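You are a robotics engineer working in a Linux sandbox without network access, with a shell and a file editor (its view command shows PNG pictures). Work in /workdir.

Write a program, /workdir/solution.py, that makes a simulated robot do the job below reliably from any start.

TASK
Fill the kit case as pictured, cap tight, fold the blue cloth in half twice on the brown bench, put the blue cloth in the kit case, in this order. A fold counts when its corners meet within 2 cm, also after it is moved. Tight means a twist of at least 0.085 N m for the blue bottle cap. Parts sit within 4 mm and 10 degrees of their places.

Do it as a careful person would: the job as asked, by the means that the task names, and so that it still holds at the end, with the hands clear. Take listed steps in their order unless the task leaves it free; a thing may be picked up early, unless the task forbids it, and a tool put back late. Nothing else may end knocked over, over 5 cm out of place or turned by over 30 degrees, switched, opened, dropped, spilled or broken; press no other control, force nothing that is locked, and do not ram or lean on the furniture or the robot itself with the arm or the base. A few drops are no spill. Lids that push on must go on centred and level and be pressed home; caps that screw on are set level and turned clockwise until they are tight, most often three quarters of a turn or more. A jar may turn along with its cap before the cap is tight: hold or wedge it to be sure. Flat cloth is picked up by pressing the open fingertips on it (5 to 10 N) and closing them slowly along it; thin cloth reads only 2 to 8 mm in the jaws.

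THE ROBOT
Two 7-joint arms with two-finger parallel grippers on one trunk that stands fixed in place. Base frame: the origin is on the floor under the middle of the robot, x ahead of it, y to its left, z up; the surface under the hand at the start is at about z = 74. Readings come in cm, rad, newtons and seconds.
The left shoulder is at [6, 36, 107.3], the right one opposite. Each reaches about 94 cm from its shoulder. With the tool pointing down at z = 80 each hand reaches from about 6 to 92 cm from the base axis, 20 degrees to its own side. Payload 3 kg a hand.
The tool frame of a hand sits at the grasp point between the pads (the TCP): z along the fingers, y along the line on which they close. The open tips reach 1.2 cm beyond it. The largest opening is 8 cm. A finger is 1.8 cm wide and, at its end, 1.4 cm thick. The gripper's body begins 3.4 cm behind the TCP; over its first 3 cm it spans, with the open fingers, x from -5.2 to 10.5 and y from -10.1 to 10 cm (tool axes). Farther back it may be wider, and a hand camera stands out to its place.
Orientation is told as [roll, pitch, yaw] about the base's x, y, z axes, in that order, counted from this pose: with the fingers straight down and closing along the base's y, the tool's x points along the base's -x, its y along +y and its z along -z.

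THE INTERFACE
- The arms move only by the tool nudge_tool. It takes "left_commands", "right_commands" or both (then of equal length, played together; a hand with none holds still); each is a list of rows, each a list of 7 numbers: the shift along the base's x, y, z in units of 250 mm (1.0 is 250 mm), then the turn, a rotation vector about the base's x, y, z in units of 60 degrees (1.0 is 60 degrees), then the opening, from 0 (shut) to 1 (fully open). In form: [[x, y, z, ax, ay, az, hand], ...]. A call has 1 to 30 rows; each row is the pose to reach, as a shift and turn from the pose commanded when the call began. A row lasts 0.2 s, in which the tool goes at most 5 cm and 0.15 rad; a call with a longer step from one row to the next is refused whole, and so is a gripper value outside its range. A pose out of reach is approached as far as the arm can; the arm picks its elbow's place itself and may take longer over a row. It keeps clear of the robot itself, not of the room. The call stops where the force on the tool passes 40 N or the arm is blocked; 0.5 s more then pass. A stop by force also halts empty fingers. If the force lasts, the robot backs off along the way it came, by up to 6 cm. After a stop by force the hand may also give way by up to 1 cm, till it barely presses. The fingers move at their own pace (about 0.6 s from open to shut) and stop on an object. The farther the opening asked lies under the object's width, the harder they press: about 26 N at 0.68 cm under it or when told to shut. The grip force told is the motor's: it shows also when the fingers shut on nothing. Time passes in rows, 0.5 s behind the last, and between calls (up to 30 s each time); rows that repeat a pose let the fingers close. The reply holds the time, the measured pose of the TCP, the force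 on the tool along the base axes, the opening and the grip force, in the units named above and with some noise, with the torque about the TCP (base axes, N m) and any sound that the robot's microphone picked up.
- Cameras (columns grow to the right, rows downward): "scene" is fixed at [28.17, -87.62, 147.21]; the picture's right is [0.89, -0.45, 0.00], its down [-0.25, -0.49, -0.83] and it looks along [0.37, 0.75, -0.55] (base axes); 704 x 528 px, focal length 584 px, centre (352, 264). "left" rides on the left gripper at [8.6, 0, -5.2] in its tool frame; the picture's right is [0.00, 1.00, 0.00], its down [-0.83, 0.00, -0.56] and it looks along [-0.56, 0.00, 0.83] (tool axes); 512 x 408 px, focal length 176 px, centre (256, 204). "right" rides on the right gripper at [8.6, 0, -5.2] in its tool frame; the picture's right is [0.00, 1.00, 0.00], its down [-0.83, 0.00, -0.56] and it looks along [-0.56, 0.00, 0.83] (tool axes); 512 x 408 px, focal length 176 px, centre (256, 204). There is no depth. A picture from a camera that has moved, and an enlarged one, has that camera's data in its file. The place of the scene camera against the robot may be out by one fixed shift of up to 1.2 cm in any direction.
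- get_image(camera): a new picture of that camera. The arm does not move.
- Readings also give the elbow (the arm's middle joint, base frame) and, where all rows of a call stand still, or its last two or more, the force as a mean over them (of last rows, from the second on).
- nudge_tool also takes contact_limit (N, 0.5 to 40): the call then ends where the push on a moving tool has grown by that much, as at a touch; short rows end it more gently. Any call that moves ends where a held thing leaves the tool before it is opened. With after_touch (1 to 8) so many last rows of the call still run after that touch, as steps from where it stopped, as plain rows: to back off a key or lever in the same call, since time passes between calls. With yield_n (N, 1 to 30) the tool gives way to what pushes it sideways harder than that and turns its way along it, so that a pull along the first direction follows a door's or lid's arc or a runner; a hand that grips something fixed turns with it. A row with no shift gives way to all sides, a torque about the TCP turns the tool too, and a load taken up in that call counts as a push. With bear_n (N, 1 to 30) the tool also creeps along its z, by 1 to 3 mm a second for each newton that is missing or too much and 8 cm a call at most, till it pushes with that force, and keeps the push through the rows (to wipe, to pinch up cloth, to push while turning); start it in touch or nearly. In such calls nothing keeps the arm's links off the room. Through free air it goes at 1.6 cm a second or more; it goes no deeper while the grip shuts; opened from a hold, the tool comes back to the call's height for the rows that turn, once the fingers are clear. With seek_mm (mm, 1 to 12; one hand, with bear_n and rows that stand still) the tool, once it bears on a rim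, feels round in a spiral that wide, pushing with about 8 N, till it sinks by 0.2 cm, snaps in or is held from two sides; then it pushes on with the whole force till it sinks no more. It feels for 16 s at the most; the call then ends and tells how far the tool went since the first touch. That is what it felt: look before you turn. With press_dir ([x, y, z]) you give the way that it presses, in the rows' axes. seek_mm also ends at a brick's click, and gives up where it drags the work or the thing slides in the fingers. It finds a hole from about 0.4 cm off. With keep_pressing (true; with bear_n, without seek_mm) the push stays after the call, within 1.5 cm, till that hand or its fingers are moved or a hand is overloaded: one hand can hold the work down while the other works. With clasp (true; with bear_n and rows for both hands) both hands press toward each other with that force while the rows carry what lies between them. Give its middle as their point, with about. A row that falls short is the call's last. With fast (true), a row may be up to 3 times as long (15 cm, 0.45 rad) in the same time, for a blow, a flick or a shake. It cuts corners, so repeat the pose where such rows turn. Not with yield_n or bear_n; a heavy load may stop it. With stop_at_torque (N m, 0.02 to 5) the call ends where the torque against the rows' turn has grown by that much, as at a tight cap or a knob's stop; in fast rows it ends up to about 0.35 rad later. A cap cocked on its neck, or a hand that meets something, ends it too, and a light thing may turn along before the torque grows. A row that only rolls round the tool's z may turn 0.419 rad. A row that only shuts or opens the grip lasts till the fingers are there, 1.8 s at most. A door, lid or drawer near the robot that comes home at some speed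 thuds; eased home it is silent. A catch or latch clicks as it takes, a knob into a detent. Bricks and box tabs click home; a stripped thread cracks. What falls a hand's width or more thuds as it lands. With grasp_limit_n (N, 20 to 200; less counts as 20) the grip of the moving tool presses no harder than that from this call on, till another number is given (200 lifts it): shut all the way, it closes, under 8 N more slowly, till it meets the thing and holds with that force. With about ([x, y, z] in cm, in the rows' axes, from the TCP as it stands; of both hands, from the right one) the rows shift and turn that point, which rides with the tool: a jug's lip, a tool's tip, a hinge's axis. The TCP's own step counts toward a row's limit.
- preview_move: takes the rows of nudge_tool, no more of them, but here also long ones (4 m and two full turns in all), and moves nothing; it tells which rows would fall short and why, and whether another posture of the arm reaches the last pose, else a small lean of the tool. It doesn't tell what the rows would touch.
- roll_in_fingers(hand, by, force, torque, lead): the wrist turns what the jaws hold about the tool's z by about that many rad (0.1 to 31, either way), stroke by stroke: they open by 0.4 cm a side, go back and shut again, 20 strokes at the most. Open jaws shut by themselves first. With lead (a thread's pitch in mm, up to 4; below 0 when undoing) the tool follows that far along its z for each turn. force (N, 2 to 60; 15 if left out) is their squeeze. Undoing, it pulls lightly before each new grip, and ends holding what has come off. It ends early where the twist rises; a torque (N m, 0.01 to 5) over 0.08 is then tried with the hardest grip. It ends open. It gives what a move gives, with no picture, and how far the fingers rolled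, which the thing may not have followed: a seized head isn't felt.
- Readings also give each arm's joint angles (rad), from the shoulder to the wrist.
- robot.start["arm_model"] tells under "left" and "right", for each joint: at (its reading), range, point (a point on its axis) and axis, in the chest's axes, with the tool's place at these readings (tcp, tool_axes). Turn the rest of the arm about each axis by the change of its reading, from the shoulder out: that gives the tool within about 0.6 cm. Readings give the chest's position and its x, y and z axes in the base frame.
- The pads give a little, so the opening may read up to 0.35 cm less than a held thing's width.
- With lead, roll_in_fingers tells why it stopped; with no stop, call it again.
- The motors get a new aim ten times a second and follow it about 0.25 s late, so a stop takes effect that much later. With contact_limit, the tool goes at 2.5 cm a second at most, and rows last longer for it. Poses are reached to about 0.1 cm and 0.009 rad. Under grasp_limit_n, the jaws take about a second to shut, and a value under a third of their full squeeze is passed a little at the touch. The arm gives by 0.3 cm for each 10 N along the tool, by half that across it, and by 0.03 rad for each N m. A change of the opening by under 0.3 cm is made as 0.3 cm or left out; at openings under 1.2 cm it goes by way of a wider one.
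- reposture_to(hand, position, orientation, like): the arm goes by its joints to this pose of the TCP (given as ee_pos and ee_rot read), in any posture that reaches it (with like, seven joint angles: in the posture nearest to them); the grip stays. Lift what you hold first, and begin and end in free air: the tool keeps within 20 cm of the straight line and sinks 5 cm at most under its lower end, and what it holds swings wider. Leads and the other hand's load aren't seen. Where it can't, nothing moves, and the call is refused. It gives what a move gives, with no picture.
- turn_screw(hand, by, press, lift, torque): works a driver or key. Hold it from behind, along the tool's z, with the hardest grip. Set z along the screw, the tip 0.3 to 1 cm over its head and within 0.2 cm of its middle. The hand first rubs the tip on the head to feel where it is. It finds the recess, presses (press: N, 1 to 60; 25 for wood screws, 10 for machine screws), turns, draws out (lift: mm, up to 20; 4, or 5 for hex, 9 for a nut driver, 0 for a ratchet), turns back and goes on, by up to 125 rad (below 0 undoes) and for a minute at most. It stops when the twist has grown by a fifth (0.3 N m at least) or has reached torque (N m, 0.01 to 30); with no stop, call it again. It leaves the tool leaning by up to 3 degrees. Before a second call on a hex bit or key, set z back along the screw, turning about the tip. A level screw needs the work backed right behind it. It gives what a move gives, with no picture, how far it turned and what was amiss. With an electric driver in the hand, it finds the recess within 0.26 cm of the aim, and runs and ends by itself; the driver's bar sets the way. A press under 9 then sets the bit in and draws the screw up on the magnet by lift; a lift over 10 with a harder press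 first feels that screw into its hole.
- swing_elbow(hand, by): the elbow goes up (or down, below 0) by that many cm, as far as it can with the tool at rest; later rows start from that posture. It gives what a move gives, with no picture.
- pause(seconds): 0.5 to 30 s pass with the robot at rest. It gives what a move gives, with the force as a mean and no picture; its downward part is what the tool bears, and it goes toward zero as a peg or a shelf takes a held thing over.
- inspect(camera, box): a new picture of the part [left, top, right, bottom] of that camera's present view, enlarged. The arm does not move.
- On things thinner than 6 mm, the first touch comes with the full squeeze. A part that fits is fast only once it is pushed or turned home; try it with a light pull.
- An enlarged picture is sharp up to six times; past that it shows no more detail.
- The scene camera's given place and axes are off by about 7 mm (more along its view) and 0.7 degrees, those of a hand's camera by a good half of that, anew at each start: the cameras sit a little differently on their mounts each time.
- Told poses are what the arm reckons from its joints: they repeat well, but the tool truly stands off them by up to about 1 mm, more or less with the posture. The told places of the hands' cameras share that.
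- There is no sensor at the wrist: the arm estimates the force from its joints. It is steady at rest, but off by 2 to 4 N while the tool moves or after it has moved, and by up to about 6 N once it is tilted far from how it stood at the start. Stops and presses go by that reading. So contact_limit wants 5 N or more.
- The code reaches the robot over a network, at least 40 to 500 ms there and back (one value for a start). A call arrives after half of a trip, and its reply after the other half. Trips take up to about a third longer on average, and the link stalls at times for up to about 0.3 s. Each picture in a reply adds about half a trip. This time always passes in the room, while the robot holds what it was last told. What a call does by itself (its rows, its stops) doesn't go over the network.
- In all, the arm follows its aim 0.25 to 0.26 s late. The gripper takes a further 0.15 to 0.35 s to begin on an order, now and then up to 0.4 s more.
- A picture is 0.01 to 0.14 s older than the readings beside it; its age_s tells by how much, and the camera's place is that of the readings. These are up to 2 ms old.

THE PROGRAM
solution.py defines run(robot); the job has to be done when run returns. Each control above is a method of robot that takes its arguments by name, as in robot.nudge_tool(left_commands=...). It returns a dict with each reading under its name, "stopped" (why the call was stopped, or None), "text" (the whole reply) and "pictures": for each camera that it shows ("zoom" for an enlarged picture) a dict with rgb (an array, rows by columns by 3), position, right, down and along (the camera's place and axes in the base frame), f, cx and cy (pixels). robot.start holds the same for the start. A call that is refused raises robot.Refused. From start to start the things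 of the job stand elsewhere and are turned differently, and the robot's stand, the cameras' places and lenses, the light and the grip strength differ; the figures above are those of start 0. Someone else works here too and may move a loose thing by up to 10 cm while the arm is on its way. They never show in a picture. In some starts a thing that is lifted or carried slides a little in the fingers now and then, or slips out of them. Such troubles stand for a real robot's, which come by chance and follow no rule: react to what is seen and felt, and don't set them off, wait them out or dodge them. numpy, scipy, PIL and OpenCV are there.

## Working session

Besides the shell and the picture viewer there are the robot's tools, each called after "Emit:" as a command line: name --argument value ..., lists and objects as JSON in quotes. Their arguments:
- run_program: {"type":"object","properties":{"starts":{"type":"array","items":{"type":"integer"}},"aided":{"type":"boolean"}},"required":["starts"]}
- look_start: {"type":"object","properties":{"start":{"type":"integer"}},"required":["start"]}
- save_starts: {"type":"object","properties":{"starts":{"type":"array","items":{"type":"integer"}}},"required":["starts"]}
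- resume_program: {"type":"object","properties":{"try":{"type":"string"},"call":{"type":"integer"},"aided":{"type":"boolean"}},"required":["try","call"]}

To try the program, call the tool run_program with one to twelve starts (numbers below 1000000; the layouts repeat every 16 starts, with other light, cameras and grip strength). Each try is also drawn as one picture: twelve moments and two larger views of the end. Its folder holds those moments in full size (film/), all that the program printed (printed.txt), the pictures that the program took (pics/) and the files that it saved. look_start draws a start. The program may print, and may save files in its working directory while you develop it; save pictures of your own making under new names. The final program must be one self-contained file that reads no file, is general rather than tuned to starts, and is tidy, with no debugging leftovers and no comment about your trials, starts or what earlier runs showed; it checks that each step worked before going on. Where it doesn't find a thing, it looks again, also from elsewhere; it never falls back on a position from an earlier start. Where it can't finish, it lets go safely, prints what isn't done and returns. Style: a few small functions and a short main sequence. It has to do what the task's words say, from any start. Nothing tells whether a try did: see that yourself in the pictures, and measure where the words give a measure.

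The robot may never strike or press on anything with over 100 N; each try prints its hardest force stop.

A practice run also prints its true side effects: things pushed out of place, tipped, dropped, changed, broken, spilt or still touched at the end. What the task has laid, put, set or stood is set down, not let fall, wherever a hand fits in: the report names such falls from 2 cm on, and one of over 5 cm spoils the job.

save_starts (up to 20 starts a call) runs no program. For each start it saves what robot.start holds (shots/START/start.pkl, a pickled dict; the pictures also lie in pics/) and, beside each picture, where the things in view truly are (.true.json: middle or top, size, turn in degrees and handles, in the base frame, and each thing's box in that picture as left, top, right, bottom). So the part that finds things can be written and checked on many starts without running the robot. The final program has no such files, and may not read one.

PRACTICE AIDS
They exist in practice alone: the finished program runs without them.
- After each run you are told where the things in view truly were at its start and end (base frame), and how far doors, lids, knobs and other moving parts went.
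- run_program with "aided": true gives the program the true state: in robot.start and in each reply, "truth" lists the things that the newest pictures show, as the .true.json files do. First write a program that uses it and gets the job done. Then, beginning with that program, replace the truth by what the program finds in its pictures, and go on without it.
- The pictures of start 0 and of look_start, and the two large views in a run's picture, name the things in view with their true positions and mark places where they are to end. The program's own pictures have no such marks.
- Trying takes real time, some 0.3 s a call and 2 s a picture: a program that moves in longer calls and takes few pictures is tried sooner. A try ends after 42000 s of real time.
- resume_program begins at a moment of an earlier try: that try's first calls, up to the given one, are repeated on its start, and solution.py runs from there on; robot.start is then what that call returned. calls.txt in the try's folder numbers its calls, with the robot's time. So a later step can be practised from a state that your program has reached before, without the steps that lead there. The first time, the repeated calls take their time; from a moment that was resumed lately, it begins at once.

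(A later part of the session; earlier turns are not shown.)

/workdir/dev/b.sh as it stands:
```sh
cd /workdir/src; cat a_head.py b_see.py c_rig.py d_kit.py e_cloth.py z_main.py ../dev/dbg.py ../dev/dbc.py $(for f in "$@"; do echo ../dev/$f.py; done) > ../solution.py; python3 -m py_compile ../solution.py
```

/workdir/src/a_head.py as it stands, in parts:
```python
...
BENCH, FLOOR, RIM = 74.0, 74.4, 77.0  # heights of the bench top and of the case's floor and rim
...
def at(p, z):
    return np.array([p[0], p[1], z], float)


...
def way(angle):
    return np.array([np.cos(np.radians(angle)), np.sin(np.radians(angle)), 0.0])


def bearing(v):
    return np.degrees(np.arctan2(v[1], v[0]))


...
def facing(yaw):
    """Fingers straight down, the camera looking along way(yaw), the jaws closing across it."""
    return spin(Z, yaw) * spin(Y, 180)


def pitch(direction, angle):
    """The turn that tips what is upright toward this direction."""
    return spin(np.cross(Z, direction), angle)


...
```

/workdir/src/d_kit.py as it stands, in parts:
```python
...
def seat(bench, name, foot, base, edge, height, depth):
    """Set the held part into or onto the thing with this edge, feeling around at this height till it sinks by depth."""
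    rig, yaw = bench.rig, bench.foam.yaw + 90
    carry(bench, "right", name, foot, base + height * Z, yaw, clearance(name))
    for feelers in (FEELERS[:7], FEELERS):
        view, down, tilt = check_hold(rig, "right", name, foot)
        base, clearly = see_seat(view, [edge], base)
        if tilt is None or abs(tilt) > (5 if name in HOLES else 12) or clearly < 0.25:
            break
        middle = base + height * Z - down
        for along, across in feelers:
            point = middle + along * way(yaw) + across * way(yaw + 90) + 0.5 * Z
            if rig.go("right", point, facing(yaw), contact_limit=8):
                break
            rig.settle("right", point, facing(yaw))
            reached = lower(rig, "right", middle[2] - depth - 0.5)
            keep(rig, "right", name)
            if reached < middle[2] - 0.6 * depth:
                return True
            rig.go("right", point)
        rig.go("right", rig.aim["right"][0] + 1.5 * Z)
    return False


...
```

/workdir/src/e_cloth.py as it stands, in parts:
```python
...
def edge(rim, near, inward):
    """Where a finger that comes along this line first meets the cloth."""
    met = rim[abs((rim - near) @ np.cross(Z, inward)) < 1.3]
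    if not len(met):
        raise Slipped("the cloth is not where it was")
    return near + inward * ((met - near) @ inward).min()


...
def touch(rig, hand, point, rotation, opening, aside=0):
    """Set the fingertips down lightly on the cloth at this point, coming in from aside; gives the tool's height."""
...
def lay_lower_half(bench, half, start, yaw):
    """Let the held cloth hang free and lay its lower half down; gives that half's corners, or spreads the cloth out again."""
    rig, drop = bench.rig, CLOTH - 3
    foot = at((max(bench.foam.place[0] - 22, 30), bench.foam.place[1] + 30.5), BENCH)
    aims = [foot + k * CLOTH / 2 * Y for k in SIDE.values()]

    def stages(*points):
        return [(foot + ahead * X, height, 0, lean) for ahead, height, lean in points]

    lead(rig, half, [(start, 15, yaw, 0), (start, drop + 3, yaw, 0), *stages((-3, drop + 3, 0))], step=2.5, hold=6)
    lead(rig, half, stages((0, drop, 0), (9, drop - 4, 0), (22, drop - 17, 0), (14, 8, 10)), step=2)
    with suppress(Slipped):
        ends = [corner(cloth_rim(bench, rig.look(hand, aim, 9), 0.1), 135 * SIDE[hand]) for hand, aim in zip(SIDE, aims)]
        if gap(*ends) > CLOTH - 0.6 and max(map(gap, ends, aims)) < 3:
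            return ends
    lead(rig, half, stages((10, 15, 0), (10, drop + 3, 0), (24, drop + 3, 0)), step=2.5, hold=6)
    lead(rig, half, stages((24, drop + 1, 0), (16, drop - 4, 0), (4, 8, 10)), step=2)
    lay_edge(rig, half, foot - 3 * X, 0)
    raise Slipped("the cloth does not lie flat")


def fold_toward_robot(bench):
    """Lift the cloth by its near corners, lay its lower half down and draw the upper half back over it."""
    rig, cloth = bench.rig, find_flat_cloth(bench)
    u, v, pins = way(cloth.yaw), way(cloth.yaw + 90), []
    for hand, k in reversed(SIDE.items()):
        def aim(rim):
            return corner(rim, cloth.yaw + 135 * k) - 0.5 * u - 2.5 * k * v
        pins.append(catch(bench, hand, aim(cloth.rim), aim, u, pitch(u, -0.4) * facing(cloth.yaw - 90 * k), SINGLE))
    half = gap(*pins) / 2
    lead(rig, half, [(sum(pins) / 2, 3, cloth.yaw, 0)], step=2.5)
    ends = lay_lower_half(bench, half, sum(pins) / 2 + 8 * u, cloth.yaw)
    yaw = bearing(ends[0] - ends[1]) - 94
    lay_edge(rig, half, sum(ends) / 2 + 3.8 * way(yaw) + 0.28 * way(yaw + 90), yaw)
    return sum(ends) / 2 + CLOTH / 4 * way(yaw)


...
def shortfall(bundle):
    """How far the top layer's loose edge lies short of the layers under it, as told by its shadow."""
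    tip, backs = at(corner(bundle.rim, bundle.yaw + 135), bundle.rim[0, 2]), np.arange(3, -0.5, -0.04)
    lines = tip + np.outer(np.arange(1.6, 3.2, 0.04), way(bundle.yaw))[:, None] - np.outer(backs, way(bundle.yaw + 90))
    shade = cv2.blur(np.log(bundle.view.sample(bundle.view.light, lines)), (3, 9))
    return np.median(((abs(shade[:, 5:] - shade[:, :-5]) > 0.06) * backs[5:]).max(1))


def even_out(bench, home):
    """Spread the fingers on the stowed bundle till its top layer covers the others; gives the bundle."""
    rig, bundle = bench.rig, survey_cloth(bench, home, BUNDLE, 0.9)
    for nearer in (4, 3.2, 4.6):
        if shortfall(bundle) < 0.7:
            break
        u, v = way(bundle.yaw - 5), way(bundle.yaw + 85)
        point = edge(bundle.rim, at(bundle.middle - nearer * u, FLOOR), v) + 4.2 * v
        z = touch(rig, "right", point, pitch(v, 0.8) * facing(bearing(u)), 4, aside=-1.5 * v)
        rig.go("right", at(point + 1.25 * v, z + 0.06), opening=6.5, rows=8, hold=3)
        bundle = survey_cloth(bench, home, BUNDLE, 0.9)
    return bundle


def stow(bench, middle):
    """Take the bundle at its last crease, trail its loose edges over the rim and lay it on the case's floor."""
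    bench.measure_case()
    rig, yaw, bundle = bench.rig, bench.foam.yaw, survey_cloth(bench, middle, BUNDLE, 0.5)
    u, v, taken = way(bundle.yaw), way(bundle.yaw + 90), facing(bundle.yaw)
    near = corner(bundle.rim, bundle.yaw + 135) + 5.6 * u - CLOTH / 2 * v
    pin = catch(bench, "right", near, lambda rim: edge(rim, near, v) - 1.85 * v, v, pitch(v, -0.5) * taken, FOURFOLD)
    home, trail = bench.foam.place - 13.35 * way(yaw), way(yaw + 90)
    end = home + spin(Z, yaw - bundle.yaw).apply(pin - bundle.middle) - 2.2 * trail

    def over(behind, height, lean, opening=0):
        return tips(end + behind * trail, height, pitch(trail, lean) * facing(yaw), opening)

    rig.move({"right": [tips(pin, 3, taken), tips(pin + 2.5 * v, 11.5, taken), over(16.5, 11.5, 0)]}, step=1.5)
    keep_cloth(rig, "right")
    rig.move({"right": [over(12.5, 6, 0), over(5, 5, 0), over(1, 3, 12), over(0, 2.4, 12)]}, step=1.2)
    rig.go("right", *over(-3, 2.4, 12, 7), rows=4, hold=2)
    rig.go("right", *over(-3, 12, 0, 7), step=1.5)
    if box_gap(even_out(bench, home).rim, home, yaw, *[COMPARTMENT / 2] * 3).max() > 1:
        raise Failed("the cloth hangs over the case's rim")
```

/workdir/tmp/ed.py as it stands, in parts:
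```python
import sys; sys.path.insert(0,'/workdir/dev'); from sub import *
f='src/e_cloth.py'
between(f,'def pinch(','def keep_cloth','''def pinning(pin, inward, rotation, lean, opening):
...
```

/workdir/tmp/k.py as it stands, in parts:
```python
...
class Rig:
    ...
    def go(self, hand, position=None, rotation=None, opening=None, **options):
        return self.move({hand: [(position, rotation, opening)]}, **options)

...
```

```bash
cd /workdir; cat src/b_see.py; cat dev/u.py dev/full.py; cat dev/c2.sh dev/f.sh
```

```text
# ---------------------------------------------------------------- seeing

RAYS = np.array([way(a)[:2] for a in range(0, 360, 15)]).T


def neutral(rgb):
    """What grey looks like to this camera: the gripper's body if it shows, else as reckoned from the bench's brown."""
    body = np.log(np.median(rgb[-20:-4, 150:360], (0, 1)) + 2)
    tones = np.log(cv2.blur(np.float32(rgb[:255, 96:416]), (5, 5)) + 2).reshape(-1, 3)
    tones = tones[(tones @ (1, 0, -1) > 0.2) & (abs(tones @ (1, -2, 1) + 0.05) < 0.13)]
    warm = tones @ (1, 0, -1)
    reckoned = np.median(tones[abs(warm - np.percentile(warm, 75)) < 0.08], 0) + (0.28, 0.51, 0.76) if len(warm) > 999 else body
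    return np.exp(body if np.ptp(body - reckoned) < 0.06 else reckoned)


class View:
    """One picture with its camera; colours are taken relative to grey."""

    def __init__(self, picture, grey, mount):
        self.f, self.centre = picture["f"], np.array([picture["cx"], picture["cy"]])
        self.told = np.array(picture["position"]), np.array([picture[k] for k in ("right", "down", "along")])
        self.remount(mount)
        rgb = (cv2.GaussianBlur(np.float32(picture["rgb"]), (0, 0), 0.9) + 2) / grey
        red, green, blue = np.moveaxis(np.log(rgb), 2, 0)
        self.warm, self.purple = red - blue, red + blue - 2 * green
        self.brown = (self.warm > 0.3) & (abs(self.purple) < 0.13)
        self.light = rgb[..., 1] / (np.median(rgb[self.brown, 1]) if self.brown.mean() > 0.05 else 0.55)
        self.tone = np.log(self.light) + 0.5j * self.warm
        self.masks = self.classify()

    def remount(self, mount):
        """Apply a correction (shift, then turn in degrees) given in the camera's own axes."""
        self.eye = self.told[0] + mount[:3] @ self.told[1]
        self.axes = Rotation.from_rotvec(np.radians(mount[3:])).as_matrix() @ self.told[1]

    def pixel(self, points):
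        local = (points - self.eye) @ self.axes.T
        return self.centre + self.f * local[..., :2] / np.maximum(local[..., 2:], 1e-3)

    def point(self, pixels, z):
        ray = (pixels - self.centre) / self.f @ self.axes[:2] + self.axes[2]
        return self.eye + ray * (z - self.eye[2]) / np.minimum(ray[..., 2:], -1e-3)

    def sample(self, layer, points):
        """The layer's values at these points; nan outside the picture."""
        u, v = np.moveaxis(np.floor(self.pixel(points)).astype(int), -1, 0)
        inside = (u >= 0) & (v >= 0) & (u < layer.shape[1]) & (v < layer.shape[0])
        return np.where(inside, layer[v * inside, u * inside], np.nan)

    def classify(self):
        warm, purple, light = self.warm, self.purple, self.light
        return {"white": (warm > -0.2) & (warm < 0.27) & (light > 0.9) & (purple < 0.07),
                "black": (warm > -0.3) & (warm < 0.22) & (light < 1.15),
                "slate": (warm > -0.25) & (warm + 0.2 * light < 0.21),
                "navy": (warm < -0.05) & (purple > 0.04) & (light < 1.1),
                "blue": (warm < -0.15) & (purple > -0.3),
                "pale": (warm > -0.25) & (warm < np.where(light > 1.4, 0.45, 0.25)),
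                "wood": warm > 0.35,
                "orange": (warm > 0.64) & (purple < 0.15),
                "red": (warm > 0.05) & ((purple > 0.22) | (purple > 0.07) & (light > 1.3))}

    def outlines(self, colour):
        """The convex outline of each patch of this colour, as evenly spaced pixels."""
        size = 3 + 2 * int((0.3 if colour == "slate" else 0.1) * self.f / (self.eye[2] - BENCH))
        disc = cv2.getStructuringElement(cv2.MORPH_ELLIPSE, (size, size))
        mask = np.uint8(self.masks[colour])
        mask = cv2.morphologyEx(mask, cv2.MORPH_CLOSE if colour == "red" else cv2.MORPH_OPEN, disc)
        for contour in cv2.findContours(mask, cv2.RETR_LIST, cv2.CHAIN_APPROX_SIMPLE)[0]:
            if cv2.contourArea(contour, oriented=True) < -15:
                hull = cv2.convexHull(contour)[:, 0] + 0.5
                run = np.cumsum(np.linalg.norm(hull - np.roll(hull, 1, 0), axis=1))
                even = np.linspace(0, run[-1], 80, endpoint=False)
                yield np.stack([np.interp(even, run, c, period=run[-1]) for c in hull.T], 1)

    def grain(self, points):
        """The size of a pixel at these points, in cm."""
        return (points.mean(0) - self.eye) @ self.axes[2] / self.f

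    def excess(self, outline, points):
        """How far the outline reaches beyond the points' silhouette, in each direction."""
        return ((outline @ RAYS).max(0) - (self.pixel(points) @ RAYS).max(0)) * self.grain(points)

    def misfit(self, outline, points):
        """How far each point of the outline lies outside the points' silhouette."""
        pixels = self.pixel(points)
        hull = pixels[cv2.convexHull(np.float32(pixels), returnPoints=False)[:, 0]]
        normals = (np.roll(hull, -1, 0) - hull) @ [[0, -1], [1, 0]]
        normals /= np.linalg.norm(normals, axis=1, keepdims=True) + 1e-12
        return (outline @ normals.T - (hull * normals).sum(1)).max(1) * self.grain(points)


# place: the middle of the foot, on the surface; yaw: for a lying part, the way from its foot to its top.
Sighting = namedtuple("Sighting", "error place yaw lying view outline")


def posed(points, place, yaw, lying=False):
    if lying:
        points = spin(Y, 90).apply(points) + points[:, 0].max() * Z
    return spin(Z, yaw).apply(points) + place


def fit(view, name, outline, level=BENCH, heading=None):
    """The pose that best explains the outline: upright, or lying along the heading."""
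    shape, lying, yaw = THINGS[name].shape, heading is not None, heading or 0
    middle = posed(shape, level * Z, yaw, lying).mean(0)
    flat = view.point(outline, middle[2])
    start = at((flat.min(0) + flat.max(0)) / 2 - middle, level)
    if abs(view.excess(outline, posed(shape, start, yaw, lying)).mean()) > 0.15 * THINGS[name].width + 0.2:
        return None
    best = least_squares(lambda p: np.r_[view.misfit(outline, posed(shape, at(p, level), yaw + p[2], lying)),
                                         p[2] * (1 if name in TAILS else 0.002)], at(start, 0), loss="soft_l1", f_scale=0.05)
    return Sighting(np.percentile(abs(best.fun), 70), at(best.x, level), yaw + best.x[2], lying, view, outline)


def headings(view, name, outline, level):
    """The ways in which a fallen part with this outline may point."""
    if name not in TAILS:
        return range(0, 360, 60)
    shape, ways = THINGS[name].shape, np.array([way(a) for a in range(0, 360, 2)])
    head = view.point(outline.mean(0), level + shape[:, 0].max())
    votes = np.mean([np.mean([view.sample(view.masks[colour], head + (z - shape[:, 2].mean()) * ways) == 1 for z in heights], 0)
                     for colour, heights in TAILS[name]], 0)
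    return [bearing(ways[votes > 0.7].sum(0))] if votes.max() > 0.7 else []


def plausible(name, seen):
    """Does the outline fit, has it bench or cloth around it, and is a blue label there only on the bottle?"""
    view, thing = seen.view, THINGS[name]
    distance = np.linalg.norm(seen.place - view.eye)
    if seen.error > 0.06 + 0.004 * distance + 0.04 * thing.shape[:, 1].max() or distance > 65:
        return False
    middle = seen.outline.mean(0)
    if name == "brush" and view.sample(view.masks["black"], view.point(middle, BENCH)) != 1:
        return False
    if name == "foam" or seen.lying and name in TAILS:
        return True
    if seen.place[2] > BENCH and name not in TAILS:
        return seen.error < 0.04 + 0.002 * distance
    label = view.sample(view.masks["blue"], seen.place + lathe((2, 1.6), (3, 1.6))) == 1
    spokes = seen.outline - middle
    ring = view.point(seen.outline + spokes * (0.1 + 2.5 / np.linalg.norm(spokes, axis=1, keepdims=True)), BENCH)
    ground = view.sample(view.brown | (view.warm < -0.3) & (view.purple < 0.12), ring) == 1
    return ground.mean() > 0.45 and label.mean() > 0.1 if name == "bottle" else ground.mean() > 0.7


def sightings(view, name, level=BENCH):
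    """For each patch that may be the thing, its likeliest pose."""
    for outline in view.outlines(THINGS[name].colour):
        fits = [fit(view, name, outline, level)]
        if name in TAILS or name != "foam" and not (fits[0] and fits[0].error < 0.04):
            fits += [fit(view, name, outline, level, heading) for heading in headings(view, name, outline, level)]
        fits = [seen for seen in fits if seen and plausible(name, seen)]
        if fits:
            yield min(fits, key=lambda seen: seen.error + 0.03 * seen.lying)


def upside_down(name, seen):
    """Upright, the cap and the lid show a plain top and the pot shows its pale polish."""
    view, thing = seen.view, THINGS[name]
    rings = [np.median(view.sample(view.light, seen.place + lathe((thing.height, k * thing.width)))) for k in (0.1, 0.3, 0.4, 0.45)]
    return not seen.lying and name not in TAILS and (min(rings) > 0.75 * max(rings)) == (name == "pot")


def spot(view, name, near=None, level=BENCH):
    """The best sighting of the thing in this view, or None."""
    return min(sightings(view, name, level), default=None,
               key=lambda seen: seen.error + (0 if near is None else 0.02 * gap(seen.place, near)))


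def lattice(a, b):
    return np.array([i * a + j * b for i in range(-6, 7) for j in range(-6, 7)])


def match(view, edges, pivot, offsets, tilts=(0,)):
    """Of these offsets of a body's foot from the pivot, and tilts about it toward the camera, where its edges show best."""
    toward, scores = bearing(view.eye - pivot), np.zeros((len(tilts), len(offsets)))
    for score, tilt in zip(scores, tilts):
        turn = pitch(way(toward), tilt)
        for height, radius, side, colour in edges:
            spokes = turn.apply([way(toward + side + a) for a in range(-72, 73, 8)])
            arcs = pivot + turn.apply(offsets + height * Z)[:, None] + radius * spokes
            step = sum(np.sign(d) * view.sample(view.tone, arcs + d * spokes) for d in (-0.1, -0.06, -0.02, 0.02, 0.06, 0.1)) / 3
            within, beyond = (view.sample(view.masks[colour], arcs + d * spokes) == 1 if colour else 1 for d in (-0.2, 0.2))
            score += (np.nan_to_num(np.tanh(2 * abs(step))) * (0.3 + 0.7 * within) + 0.3 * (within > beyond)).mean(1) / len(edges)
        score -= min(abs(tilt), 15) / 300
    i, j = np.unravel_index(scores.argmax(), scores.shape)
    return offsets[j], tilts[i], scores.max()


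def see_seat(view, edges, place):
    """Where the upright thing with these edges stands near the place, and how clearly it shows."""
    for step in (0.08, 0.015):
        offset, _, score = match(view, edges, place, lattice(step * X, step * Y))
        place = place + offset
    return place, score


def see_held(view, name, grip, foot):
    """Where the foot of the held part is, and how far the part has swung in the fingers toward the camera."""
    toward, edges, most = unit(at(view.eye - grip, 0)), EDGES[name], 10 if name == "brush" else 45
    offset, tilt, _ = match(view, edges, grip, foot - grip - np.outer(np.arange(-0.5, 3.5, 0.08), Z), range(-most, most + 1))
    offset, tilt, score = match(view, edges, grip, offset + lattice(0.02 * Z, 0.025 * np.cross(Z, toward)), tilt + np.linspace(-2, 2, 13))
    if score < 0.3:
        return foot, None
    seen = grip + pitch(toward, tilt).apply(offset)
    return view.point(view.pixel(seen), foot[2]) if abs(seen[2] - foot[2]) < 0.3 else seen, tilt


def solve_mount(name, seen):
    """The camera correction that makes several sightings of one thing agree, and what misfit is left."""
    def residuals(p):
        mount, place, yaw, stretch, blur = p[:6], at(p[6:8], BENCH), p[8], p[9:11], p[11]
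        points = posed(THINGS[name].shape * (1 + at(stretch, 0)), place, yaw)
        for s in seen:
            s.view.remount(mount)
        misfits = [s.view.misfit(s.outline, points) + blur * s.view.grain(points) for s in seen]
        return np.r_[np.concatenate(misfits), 0.08 * mount, yaw / 100, 2 * stretch]
    start = np.r_[np.zeros(6), seen[0].place[:2], seen[0].yaw, np.zeros(3)]
    best = least_squares(residuals, start, loss="soft_l1", f_scale=0.03)
    return best.x[:6], np.percentile(abs(best.fun), 85)

mm = lambda a: ' '.join('%d' % round(10 * x) for x in a)
wrap(None, 'lay_lower_half', lambda r, b, *a: print('LAY', mm(r[0][:2]), mm(r[1][:2])))
def _f1(r, b, near, size, h):
    if h == 0.3 and TRUTH: c = OC(); print('F1 L', mm(c[0] - c[3]), 'R', mm(c[1] - c[2]), 'size %.1f' % r.size[0])
wrap(None, 'survey_cloth', _f1)
def _dd(rig, hand, outside, inward, rotation, style):
    if style.span == 8 and TRUTH: print('DD', mm((OC()[[3, 0, 1, 2]] - outside) @ inward - 8))
wrap(None, 'pinch', None, _dd)

def STAGE(rig, hand, style, pin):
    if style.span == 8:
        HELD.setdefault('d', [])
        if len(HELD['d']) == 1: return HELD['d'].append('>')
        rig.look(hand, pin + 4 * Y, 10); c = OC()[[3, 0, 1, 2]]; d = (c - pin) @ unit(at(rig.pose(hand)[1].apply(Y), 0))
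        HELD['d'].append(' '.join('%d' % round(10 * x) for x in (d if style.span == 8 else abs(d[[0, 2, 3]]))))
        if len(HELD['d']) == 3: print('DD', ''.join(HELD.pop('d'))); style.span == 8 and S2('pinched')
cd /workdir; date; python3 dev/d2.py $1 | while read v s rest; do echo "$v $s $(grep F1 runs/$1_start$s/log.txt | cut -d' ' -f3-5,7-9) $rest [$(grep DD runs/$1_start$s/log.txt | cut -d' ' -f3- | tr '\n' ' ')]"; done | sed 's/\b0\././g; s/wt/t/'; grep -E "FAIL|STOP|Trying" runs/$1_*/log.txt | sed 's/runs.[0-9]*_start//; s/.log.txt:[0-9]*//; s/  */ /g' | cut -c1-110; grep -c LAY runs/$1_*/log.txt | grep -v ':1'; for d in runs/$1_*; do sed '/LAY/q' $d/log.txt | grep '  shut' | sed 's/.*=0//' | tr -d '\n'; printf ' '; done
cd /workdir; sh dev/c1.sh $1 | grep -v Trying | sed 's/=0\./=./g; s/\/0\././g'; sh dev/k.sh $1 'SEAT|LYING|NONE|tight|Stopped|reach|Trying|CAL' 100 | sed 's/Trying again: the \(.*\) is not in the fingers./slip:\1/; s/=0\./=./g; s/\/0\././g' | awk '/^==/{printf "\n"; n=split($0,a," "); for(i=2;i<=n;i++){if(a[i]=="shut"){printf "%s %s ",a[i+1],a[i+2]; break}; if(a[i]!="seats")printf "%s ",a[i]}; next}{printf "; %s",$0}' | sed 's/  */ /g'; grep -l Traceback runs/$1_*/printed.txt
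```

```bash
cd /workdir; cp src/e_cloth.py dev/e_cloth_v12.py; cp src/d_kit.py dev/d_kit_v12.py; python3 - <<'E'
import re
def sub(f, a, b):
    s = open(f).read(); assert s.count(a) == 1, (f, a, s.count(a)); open(f, 'w').write(s.replace(a, b))
f = 'src/e_cloth.py'
sub(f, '''    for nearer in (4, 3.2, 4.6):
        if shortfall(bundle) < 0.7:
            break
        u, v = way(bundle.yaw - 5), way(bundle.yaw + 85)
        point = edge(bundle.rim, at(bundle.middle - nearer * u, FLOOR), v) + 4.2 * v
        z = touch(rig, "right", point, pitch(v, 0.8) * facing(bearing(u)), 4, aside=-1.5 * v)
        rig.go("right", at(point + 1.25 * v, z + 0.06), opening=6.5, rows=8, hold=3)
''', '''    for nearer in (4, 3.2):
        if shortfall(bundle) < 0.7:
            break
        u, v, spread = way(bundle.yaw), way(bundle.yaw + 90), min(shortfall(bundle) + 0.5, 2.2)
        with suppress(Slipped):
            point = edge(bundle.rim, at(bundle.middle - nearer * u, FLOOR), v) + 4.2 * v
            point += max((home - point) @ v - 4.6, 0) * v
            z = touch(rig, "right", point, pitch(v, 0.8) * facing(bundle.yaw), 4, aside=-1.5 * v)
            rig.go("right", at(point + spread / 2 * v, z + 0.06), opening=4 + spread, rows=8, hold=3)
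''')
sub(f, "- 2.2 * trail", "- 1.4 * trail")
sub(f, "max(map(gap, ends, aims)) < 3:", "max(map(gap, ends, aims)) < 4.5:")
sub(f, "0.28 * way(yaw + 90)", "0.4 * way(yaw + 90)")
sub('src/b_see.py', "if score < 0.3:", "if score < 0.2:")
f = 'src/d_kit.py'
sub(f, '''        middle = base + height * Z - down
''', '''        middle = base + height * Z - down
        brim = middle[2]
''')
sub(f, '''            if reached < middle[2] - 0.6 * depth:
                return True
''', '''            if reached < brim - 0.6 * depth:
                return True
            brim = np.clip(reached, brim, middle[2] + 0.25)
''')
E
sh dev/b.sh u full; echo ok
```

```text
ok
```

Emit:
run_program --starts '[352,353,354,355,356,357,358,359,360,361,362,363]' --aided true

```text
start 352: the program ran to its end; ended at 797 s after 370 calls; force stops 0; side effects: none; picture: runs/194_start352/film.png
truly, at the start (base frame, cm): silver dip bottle middle [71.6, 45.4, 77.6], turned 162.0 degrees; red polish pot middle [42.6, 40.7, 76.1], turned 57.0 degrees; round brush middle [70.7, 36.8, 79.2], turned 89.0 degrees; blue bottle cap middle [42.3, 31.1, 74.8], turned 29.0 degrees; white pot lid middle [52.6, 33.1, 74.5], turned 79.0 degrees; blue cloth middle [51.8, 6.5, 74.0], its own corners [[35.5, 21.6, 74.1], [36.8, -8.7, 74.1], [67.1, -8.0, 74.1], [65.9, 22.2, 74.1]], 100% lying open; brown bench top [64.0, 8.0, 74.0], turned -90.0 degrees; kit case top [46.0, -22.0, 74.4], turned -90.0 degrees; kit case middle [49.0, -22.0, 75.5], turned -90.0 degrees; care kit leaflet middle [84.4, -3.9, 87.3], turned -85.0 degrees; brush block middle [70.7, 36.8, 75.2], turned -91.0 degrees
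truly, at the end (base frame, cm): silver dip bottle middle [59.8, -15.4, 78.0], turned -152.0 degrees; red polish pot middle [59.6, -22.5, 76.5], turned 40.0 degrees; round brush middle [59.6, -29.1, 79.1], turned 81.0 degrees; blue bottle cap middle [59.8, -15.4, 81.0], turned 179.0 degrees; white pot lid middle [59.6, -22.5, 78.5], turned 75.0 degrees; blue cloth middle [46.2, -21.4, 74.9], its own corners [[39.8, -13.4, 74.6], [40.2, -13.5, 75.0], [39.6, -13.9, 75.1], [40.3, -13.3, 74.5]], 26% lying open; brown bench top [64.0, 8.0, 74.0], turned -90.0 degrees; kit case top [46.2, -22.0, 74.4], turned -90.0 degrees; kit case middle [49.2, -22.0, 75.5], turned -90.0 degrees; care kit leaflet middle [84.4, -3.9, 87.3], turned -85.0 degrees; brush block middle [70.7, 36.8, 75.2], turned -91.0 degrees

start 353: the program ran to its end; ended at 651 s after 365 calls; force stops 1, the hardest at 47 N; side effects: none; picture: runs/194_start353/film.png
truly, at the start (base frame, cm): silver dip bottle middle [55.4, 30.1, 77.6], turned 78.0 degrees; red polish pot middle [65.5, 22.0, 76.1], turned 85.0 degrees; round brush middle [71.9, 18.4, 79.2], turned 70.0 degrees; blue bottle cap middle [52.2, 22.5, 74.8], turned 43.0 degrees; white pot lid middle [76.3, 31.2, 74.5], turned -166.0 degrees; blue cloth middle [60.6, -1.2, 74.0], its own corners [[44.3, 13.9, 74.1], [45.5, -16.3, 74.1], [75.9, -15.7, 74.1], [74.7, 14.5, 74.1]], 100% lying open; brown bench top [79.0, -2.0, 74.0], turned -90.0 degrees; kit case top [61.0, -32.0, 74.4], turned -90.0 degrees; kit case middle [64.0, -32.0, 75.5], turned -90.0 degrees; brush block middle [71.9, 18.4, 75.2], turned -110.0 degrees
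truly, at the end (base frame, cm): silver dip bottle middle [74.6, -25.3, 78.0], turned 50.0 degrees; red polish pot middle [74.8, -32.4, 76.5], turned 116.0 degrees; round brush middle [74.7, -38.9, 79.1], turned 89.0 degrees; blue bottle cap middle [74.6, -25.3, 81.0], turned -129.0 degrees; white pot lid middle [74.8, -32.4, 78.5], turned -158.0 degrees; blue cloth middle [61.1, -31.7, 75.0], its own corners [[53.2, -25.3, 74.7], [54.0, -25.1, 75.2], [54.0, -24.7, 75.4], [53.9, -24.9, 74.6]], 25% lying open; brown bench top [79.0, -2.0, 74.0], turned -90.0 degrees; kit case top [61.2, -31.9, 74.4], turned -90.0 degrees; kit case middle [64.2, -31.9, 75.5], turned -90.0 degrees

start 354: the program ran to its end; ended at 740 s after 434 calls; force stops 0; side effects: none; picture: runs/194_start354/film.png
truly, at the start (base frame, cm): silver dip bottle middle [42.5, 35.9, 77.6], turned 15.0 degrees; red polish pot middle [39.1, 20.5, 76.1], turned -105.0 degrees; round brush middle [58.3, 29.7, 79.2], turned 72.0 degrees; blue bottle cap middle [45.2, 17.8, 74.8], turned 147.0 degrees; white pot lid middle [51.2, 25.2, 74.5], turned -174.0 degrees; blue cloth middle [47.2, -3.1, 74.0], its own corners [[30.1, 11.1, 74.1], [33.0, -19.0, 74.1], [63.3, -16.7, 74.1], [60.4, 13.4, 74.1]], 100% lying open; brown bench top [59.0, -2.0, 74.0], turned -90.0 degrees; kit case top [41.0, -32.0, 74.4], turned -90.0 degrees; brush block middle [58.3, 29.7, 75.2], turned -108.0 degrees; kit case middle [44.0, -32.0, 75.5], turned -90.0 degrees; care kit leaflet middle [77.0, 8.0, 87.3], turned -101.0 degrees
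truly, at the end (base frame, cm): silver dip bottle middle [54.7, -25.4, 78.0], turned -31.0 degrees; red polish pot middle [54.7, -32.5, 76.5], turned -96.0 degrees; round brush middle [54.6, -39.0, 79.1], turned 52.0 degrees; blue bottle cap middle [54.7, -25.4, 81.0], turned -137.0 degrees; white pot lid middle [54.7, -32.5, 78.5], turned -155.0 degrees; blue cloth middle [40.7, -32.2, 75.0], its own corners [[33.3, -25.2, 74.6], [34.2, -25.1, 75.0], [33.4, -25.4, 75.1], [33.6, -25.1, 74.5]], 24% lying open; brown bench top [59.0, -2.0, 74.0], turned -90.0 degrees; kit case top [41.1, -32.0, 74.4], turned -90.0 degrees; kit case middle [44.1, -32.0, 75.5], turned -90.0 degrees; brush block middle [58.3, 29.7, 75.2], turned -108.0 degrees

start 355: the program ran to its end; ended at 672 s after 371 calls; force stops 0; side effects: none; picture: runs/194_start355/film.png
truly, at the start (base frame, cm): silver dip bottle middle [39.7, 26.0, 77.6], turned 147.0 degrees; red polish pot middle [69.7, 16.3, 76.2], turned 85.0 degrees; round brush middle [51.9, 34.3, 79.2], turned 119.0 degrees; blue bottle cap middle [64.9, 40.7, 74.8], turned 70.0 degrees; white pot lid middle [40.7, 39.2, 74.5], turned 68.0 degrees; blue cloth middle [57.2, 5.3, 74.0], its own corners [[40.7, 20.2, 74.1], [42.4, -10.0, 74.1], [72.7, -9.0, 74.1], [71.1, 21.2, 74.1]], 100% lying open; brown bench top [64.0, 3.0, 74.0], turned -90.0 degrees; kit case top [46.0, -27.0, 74.4], turned -90.0 degrees; brush block middle [51.9, 34.3, 75.2], turned -61.0 degrees; kit case middle [49.0, -27.0, 75.5], turned -90.0 degrees; care kit leaflet middle [83.7, -9.0, 87.3], turned -94.0 degrees
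truly, at the end (base frame, cm): silver dip bottle middle [59.7, -20.4, 78.0], turned 117.0 degrees; red polish pot middle [59.5, -27.6, 76.5], turned 112.0 degrees; round brush middle [59.5, -34.1, 79.1], turned 118.0 degrees; blue bottle cap middle [59.7, -20.4, 81.0], turned -158.0 degrees; white pot lid middle [59.5, -27.6, 78.5], turned 61.0 degrees; blue cloth middle [45.8, -27.9, 75.1], its own corners [[38.1, -21.0, 74.7], [38.8, -21.1, 75.1], [38.5, -22.2, 75.0], [38.7, -20.8, 74.5]], 24% lying open; brown bench top [64.0, 3.0, 74.0], turned -90.0 degrees; kit case top [46.1, -27.0, 74.4], turned -90.0 degrees; kit case middle [49.1, -27.0, 75.5], turned -90.0 degrees; brush block middle [51.8, 34.3, 75.2], turned -61.0 degrees; care kit leaflet middle [83.7, -9.0, 87.3], turned -94.0 degrees

start 356: the program ran to its end; ended at 707 s after 390 calls; force stops 0; side effects: none; picture: runs/194_start356/film.png
truly, at the start (base frame, cm): silver dip bottle middle [42.5, 38.1, 77.6], turned -62.0 degrees; red polish pot middle [51.6, 26.2, 76.1], turned -141.0 degrees; round brush middle [58.8, 34.0, 79.2], turned 97.0 degrees; blue bottle cap middle [57.8, 26.9, 74.8], turned -94.0 degrees; white pot lid middle [41.2, 30.7, 74.5], turned 141.0 degrees; blue cloth middle [49.1, 2.2, 74.0], its own corners [[33.4, 17.9, 74.1], [33.5, -12.4, 74.1], [63.8, -12.9, 74.1], [63.8, 17.4, 74.1]], 100% lying open; brown bench top [64.0, 3.0, 74.0], turned -90.0 degrees; kit case top [46.0, -27.0, 74.4], turned -90.0 degrees; kit case middle [49.0, -27.0, 75.5], turned -90.0 degrees; brush block middle [58.8, 34.0, 75.2], turned -83.0 degrees; care kit leaflet middle [85.5, 14.3, 87.3], turned -95.0 degrees
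truly, at the end (base frame, cm): silver dip bottle middle [59.7, -20.5, 78.0], turned -113.0 degrees; red polish pot middle [59.6, -27.7, 76.5], turned -153.0 degrees; round brush middle [59.6, -34.1, 79.1], turned 84.0 degrees; blue bottle cap middle [59.7, -20.5, 81.0], turned 107.0 degrees; white pot lid middle [59.6, -27.7, 78.5], turned 149.0 degrees; blue cloth middle [45.8, -27.3, 75.0], its own corners [[38.3, -20.6, 74.6], [39.1, -20.5, 74.7], [38.5, -20.3, 74.8], [38.4, -20.6, 74.5]], 25% lying open; brown bench top [64.0, 3.0, 74.0], turned -90.0 degrees; kit case top [46.2, -27.1, 74.4], turned -90.0 degrees; kit case middle [49.2, -27.1, 75.5], turned -90.0 degrees; brush block middle [58.8, 34.1, 75.2], turned -83.0 degrees

start 357: the program ran to its end; ended at 939 s after 428 calls; force stops 1, the hardest at 40 N; side effects: none; picture: runs/194_start357/film.png
truly, at the start (base frame, cm): silver dip bottle middle [51.9, 21.6, 77.6], turned 180.0 degrees; red polish pot middle [71.7, 29.1, 76.1], turned -112.0 degrees; round brush middle [54.9, 28.2, 79.2], turned 83.0 degrees; blue bottle cap middle [68.2, 20.0, 74.8], turned -161.0 degrees; white pot lid middle [49.5, 36.3, 74.5], turned -71.0 degrees; blue cloth middle [60.0, -1.9, 74.0], its own corners [[43.7, 13.2, 74.1], [45.0, -17.1, 74.1], [75.3, -16.3, 74.1], [74.1, 13.9, 74.1]], 100% lying open; brown bench top [69.0, -2.0, 74.0], turned -90.0 degrees; kit case top [51.0, -32.0, 74.4], turned -90.0 degrees; brush block middle [54.9, 28.2, 75.2], turned -97.0 degrees; kit case middle [54.0, -32.0, 75.5], turned -90.0 degrees
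truly, at the end (base frame, cm): silver dip bottle middle [64.9, -25.5, 78.0], turned -62.0 degrees; red polish pot middle [64.8, -32.5, 76.5], turned -99.0 degrees; round brush middle [64.8, -39.1, 79.1], turned 83.0 degrees; blue bottle cap middle [64.9, -25.5, 81.0], turned 159.0 degrees; white pot lid middle [64.8, -32.5, 78.5], turned -49.0 degrees; blue cloth middle [51.0, -32.1, 75.0], its own corners [[43.5, -25.1, 74.7], [44.4, -25.2, 75.0], [44.1, -24.8, 75.2], [43.9, -25.1, 74.5]], 24% lying open; brown bench top [69.0, -2.0, 74.0], turned -90.0 degrees; kit case top [51.3, -32.0, 74.4], turned -90.0 degrees; kit case middle [54.3, -32.0, 75.5], turned -90.0 degrees; brush block middle [54.9, 28.1, 75.2], turned -97.0 degrees

start 358: the program ran to its end; ended at 663 s after 318 calls; force stops 1, the hardest at 53 N; side effects: none; picture: runs/194_start358/film.png
truly, at the start (base frame, cm): silver dip bottle middle [42.4, 17.3, 77.6], turned 95.0 degrees; red polish pot middle [47.6, 25.9, 76.1], turned 19.0 degrees; round brush middle [65.8, 28.7, 79.2], turned 113.0 degrees; blue bottle cap middle [33.7, 19.5, 74.8], turned 112.0 degrees; white pot lid middle [74.8, 17.6, 74.5], turned -156.0 degrees; blue cloth middle [42.4, -1.1, 74.0], its own corners [[26.3, 14.2, 74.1], [27.1, -16.1, 74.1], [57.5, -15.8, 74.1], [56.7, 14.4, 74.1]], 100% lying open; brown bench top [59.0, -2.0, 74.0], turned -90.0 degrees; kit case top [41.0, -32.0, 74.4], turned -90.0 degrees; kit case middle [44.0, -32.0, 75.5], turned -90.0 degrees; care kit leaflet middle [77.3, -9.7, 87.3], turned -85.0 degrees; brush block middle [65.8, 28.7, 75.2], turned -67.0 degrees
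truly, at the end (base frame, cm): silver dip bottle middle [54.6, -25.4, 78.0], turned 73.0 degrees; red polish pot middle [54.6, -32.5, 76.5], turned 36.0 degrees; round brush middle [54.5, -39.0, 79.1], turned 105.0 degrees; blue bottle cap middle [54.6, -25.4, 81.0], turned -98.0 degrees; white pot lid middle [54.6, -32.5, 78.5], turned -65.0 degrees; blue cloth middle [40.8, -32.3, 75.0], its own corners [[33.6, -25.3, 74.7], [34.3, -25.3, 75.1], [34.0, -25.1, 75.2], [33.5, -25.1, 74.6]], 25% lying open; brown bench top [59.0, -2.0, 74.0], turned -90.0 degrees; kit case top [41.1, -32.0, 74.4], turned -90.0 degrees; kit case middle [44.1, -32.0, 75.5], turned -90.0 degrees; care kit leaflet middle [77.0, -10.7, 87.3], turned -84.0 degrees; brush block middle [65.8, 28.7, 75.2], turned -67.0 degrees

start 359: the program ran to its end; ended at 802 s after 374 calls; force stops 0; side effects: none; picture: runs/194_start359/film.png
truly, at the start (base frame, cm): silver dip bottle middle [37.9, 48.3, 77.6], turned 138.0 degrees; red polish pot middle [33.7, 35.4, 76.1], turned 39.0 degrees; round brush middle [58.9, 23.6, 79.2], turned 81.0 degrees; blue bottle cap middle [48.4, 21.5, 74.8], turned -63.0 degrees; white pot lid middle [31.5, 24.8, 74.5], turned -101.0 degrees; blue cloth middle [36.0, 3.5, 74.0], its own corners [[19.7, 18.6, 74.1], [20.9, -11.6, 74.1], [51.3, -11.0, 74.1], [50.1, 19.2, 74.1]], 100% lying open; brown bench top [54.0, 3.0, 74.0], turned -90.0 degrees; kit case top [36.0, -27.0, 74.4], turned -90.0 degrees; care kit leaflet middle [76.8, -5.4, 87.3], turned -91.0 degrees; kit case middle [39.0, -27.0, 75.5], turned -90.0 degrees; brush block middle [58.9, 23.6, 75.2], turned -99.0 degrees
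truly, at the end (base frame, cm): silver dip bottle middle [49.6, -20.4, 78.0], turned 58.0 degrees; red polish pot middle [49.7, -27.3, 76.5], turned 48.0 degrees; round brush middle [49.6, -33.9, 79.1], turned 76.0 degrees; blue bottle cap middle [49.6, -20.4, 81.0], turned 105.0 degrees; white pot lid middle [49.7, -27.3, 78.5], turned -99.0 degrees; blue cloth middle [35.9, -26.5, 74.9], its own corners [[28.8, -19.4, 74.6], [29.5, -19.3, 74.9], [28.8, -19.5, 75.1], [28.9, -19.0, 74.6]], 26% lying open; brown bench top [54.0, 3.0, 74.0], turned -90.0 degrees; kit case top [36.1, -26.9, 74.4], turned -90.0 degrees; kit case middle [39.1, -26.9, 75.5], turned -90.0 degrees; care kit leaflet middle [76.8, -5.4, 87.3], turned -91.0 degrees

start 360: the program ran to its end; ended at 641 s after 345 calls; force stops 0; side effects: none; picture: runs/194_start360/film.png
truly, at the start (base frame, cm): silver dip bottle middle [47.5, 26.4, 77.6], turned -97.0 degrees; red polish pot middle [53.3, 19.0, 76.1], turned 121.0 degrees; round brush middle [74.3, 18.1, 79.2], turned 71.0 degrees; blue bottle cap middle [42.1, 16.7, 74.8], turned 82.0 degrees; white pot lid middle [69.8, 35.3, 74.5], turned 95.0 degrees; blue cloth middle [56.9, -2.9, 74.0], its own corners [[41.0, 12.6, 74.1], [41.5, -17.7, 74.1], [71.9, -17.7, 74.1], [71.4, 12.5, 74.1]], 100% lying open; brown bench top [69.0, -2.0, 74.0], turned -90.0 degrees; kit case top [51.0, -32.0, 74.4], turned -90.0 degrees; kit case middle [54.0, -32.0, 75.5], turned -90.0 degrees; brush block middle [74.3, 18.1, 75.2], turned -109.0 degrees; care kit leaflet middle [87.7, -13.6, 87.3], turned -102.0 degrees
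truly, at the end (base frame, cm): silver dip bottle middle [64.7, -25.4, 78.0], turned 17.0 degrees; red polish pot middle [64.6, -32.5, 76.5], turned 138.0 degrees; round brush middle [64.7, -39.1, 79.1], turned 76.0 degrees; blue bottle cap middle [64.7, -25.4, 81.0], turned 48.0 degrees; white pot lid middle [64.6, -32.5, 78.5], turned 87.0 degrees; blue cloth middle [50.9, -31.3, 74.9], its own corners [[44.1, -23.9, 74.6], [44.6, -23.9, 74.9], [44.0, -24.4, 75.2], [44.4, -23.8, 74.5]], 25% lying open; brown bench top [69.0, -2.0, 74.0], turned -90.0 degrees; kit case top [51.2, -32.0, 74.4], turned -90.0 degrees; kit case middle [54.2, -32.0, 75.5], turned -90.0 degrees; care kit leaflet middle [87.7, -13.6, 87.3], turned -102.0 degrees

start 361: the program ran to its end; ended at 657 s after 384 calls; force stops 0; side effects: none; picture: runs/194_start361/film.png
truly, at the start (base frame, cm): silver dip bottle middle [47.3, 23.5, 77.6], turned 160.0 degrees; red polish pot middle [38.3, 24.6, 76.1], turned -163.0 degrees; round brush middle [71.7, 18.7, 79.2], turned 104.0 degrees; blue bottle cap middle [56.7, 24.3, 74.8], turned -17.0 degrees; white pot lid middle [64.1, 21.4, 74.5], turned -71.0 degrees; blue cloth middle [57.1, -3.5, 74.0], its own corners [[39.9, 10.6, 74.1], [43.0, -19.5, 74.1], [73.3, -17.0, 74.1], [70.2, 13.1, 74.1]], 100% lying open; brown bench top [69.0, -2.0, 74.0], turned -90.0 degrees; kit case top [51.0, -32.0, 74.4], turned -90.0 degrees; kit case middle [54.0, -32.0, 75.5], turned -90.0 degrees; brush block middle [71.7, 18.7, 75.2], turned -76.0 degrees; care kit leaflet middle [88.0, 1.1, 87.3], turned -89.0 degrees
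truly, at the end (base frame, cm): silver dip bottle middle [64.7, -25.6, 78.0], turned 159.0 degrees; red polish pot middle [64.6, -32.8, 76.5], turned -155.0 degrees; round brush middle [64.5, -39.2, 79.1], turned 119.0 degrees; blue bottle cap middle [64.7, -25.6, 81.0], turned 105.0 degrees; white pot lid middle [64.6, -32.8, 78.5], turned -65.0 degrees; blue cloth middle [50.6, -31.7, 75.0], its own corners [[43.5, -24.4, 74.6], [44.3, -24.5, 75.1], [43.6, -24.8, 75.1], [43.6, -24.3, 74.5]], 25% lying open; brown bench top [69.0, -2.0, 74.0], turned -90.0 degrees; kit case top [51.1, -32.1, 74.4], turned -91.0 degrees; kit case middle [54.1, -32.1, 75.5], turned -91.0 degrees

start 362: the program ran to its end; ended at 733 s after 406 calls; force stops 0; side effects: none; picture: runs/194_start362/film.png
truly, at the start (base frame, cm): silver dip bottle middle [39.0, 36.8, 77.6], turned -144.0 degrees; red polish pot middle [48.9, 32.5, 76.1], turned -74.0 degrees; round brush middle [51.5, 39.3, 79.2], turned 96.0 degrees; blue bottle cap middle [42.9, 53.5, 74.8], turned 52.0 degrees; white pot lid middle [35.7, 28.7, 74.5], turned -115.0 degrees; blue cloth middle [53.0, 6.7, 74.0], its own corners [[36.9, 22.0, 74.1], [37.7, -8.2, 74.1], [68.1, -8.0, 74.1], [67.3, 22.2, 74.1]], 100% lying open; brown bench top [64.0, 8.0, 74.0], turned -90.0 degrees; kit case top [46.0, -22.0, 74.4], turned -90.0 degrees; kit case middle [49.0, -22.0, 75.5], turned -90.0 degrees; brush block middle [51.5, 39.3, 75.2], turned -84.0 degrees; care kit leaflet middle [82.1, 19.6, 87.3], turned -103.0 degrees
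truly, at the end (base frame, cm): silver dip bottle middle [59.8, -15.3, 78.0], turned 167.0 degrees; red polish pot middle [59.8, -22.4, 76.5], turned -44.0 degrees; round brush middle [59.7, -28.9, 79.1], turned 80.0 degrees; blue bottle cap middle [59.8, -15.3, 81.0], turned 170.0 degrees; white pot lid middle [59.8, -22.4, 78.5], turned -115.0 degrees; blue cloth middle [45.5, -22.0, 74.9], its own corners [[38.0, -15.1, 74.6], [38.7, -15.0, 75.1], [38.0, -15.5, 75.3], [38.2, -15.0, 74.6]], 25% lying open; brown bench top [64.0, 8.0, 74.0], turned -90.0 degrees; kit case top [46.2, -21.9, 74.4], turned -90.0 degrees; kit case middle [49.2, -21.9, 75.5], turned -90.0 degrees; brush block middle [51.5, 39.3, 75.2], turned -84.0 degrees

start 363: the program ran to its end; ended at 630 s after 348 calls; force stops 0; side effects: none; picture: runs/194_start363/film.png
truly, at the start (base frame, cm): silver dip bottle middle [41.9, 29.3, 77.6], turned -95.0 degrees; red polish pot middle [34.4, 24.6, 76.1], turned -80.0 degrees; round brush middle [64.6, 17.8, 79.2], turned 72.0 degrees; blue bottle cap middle [47.8, 33.0, 74.8], turned 84.0 degrees; white pot lid middle [54.4, 28.5, 74.5], turned -67.0 degrees; blue cloth middle [46.6, -3.7, 74.0], its own corners [[29.9, 10.9, 74.1], [32.0, -19.3, 74.1], [62.3, -17.7, 74.1], [60.2, 12.5, 74.1]], 100% lying open; brown bench top [59.0, -2.0, 74.0], turned -90.0 degrees; kit case top [41.0, -32.0, 74.4], turned -90.0 degrees; care kit leaflet middle [78.3, -10.9, 87.3], turned -97.0 degrees; brush block middle [64.6, 17.8, 75.2], turned -108.0 degrees; kit case middle [44.0, -32.0, 75.5], turned -90.0 degrees
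truly, at the end (base frame, cm): silver dip bottle middle [54.7, -25.4, 78.0], turned -128.0 degrees; red polish pot middle [54.6, -32.5, 76.5], turned -75.0 degrees; round brush middle [54.6, -39.0, 79.1], turned 69.0 degrees; blue bottle cap middle [54.7, -25.4, 81.0], turned -53.0 degrees; white pot lid middle [54.6, -32.5, 78.5], turned -82.0 degrees; blue cloth middle [40.9, -32.7, 75.0], its own corners [[33.3, -25.8, 74.6], [34.5, -25.7, 75.3], [33.8, -26.0, 75.5], [33.5, -25.7, 74.5]], 25% lying open; brown bench top [59.0, -2.0, 74.0], turned -90.0 degrees; kit case top [41.1, -32.0, 74.4], turned -90.0 degrees; kit case middle [44.1, -32.0, 75.5], turned -90.0 degrees; care kit leaflet middle [78.3, -10.9, 87.3], turned -97.0 degrees
```

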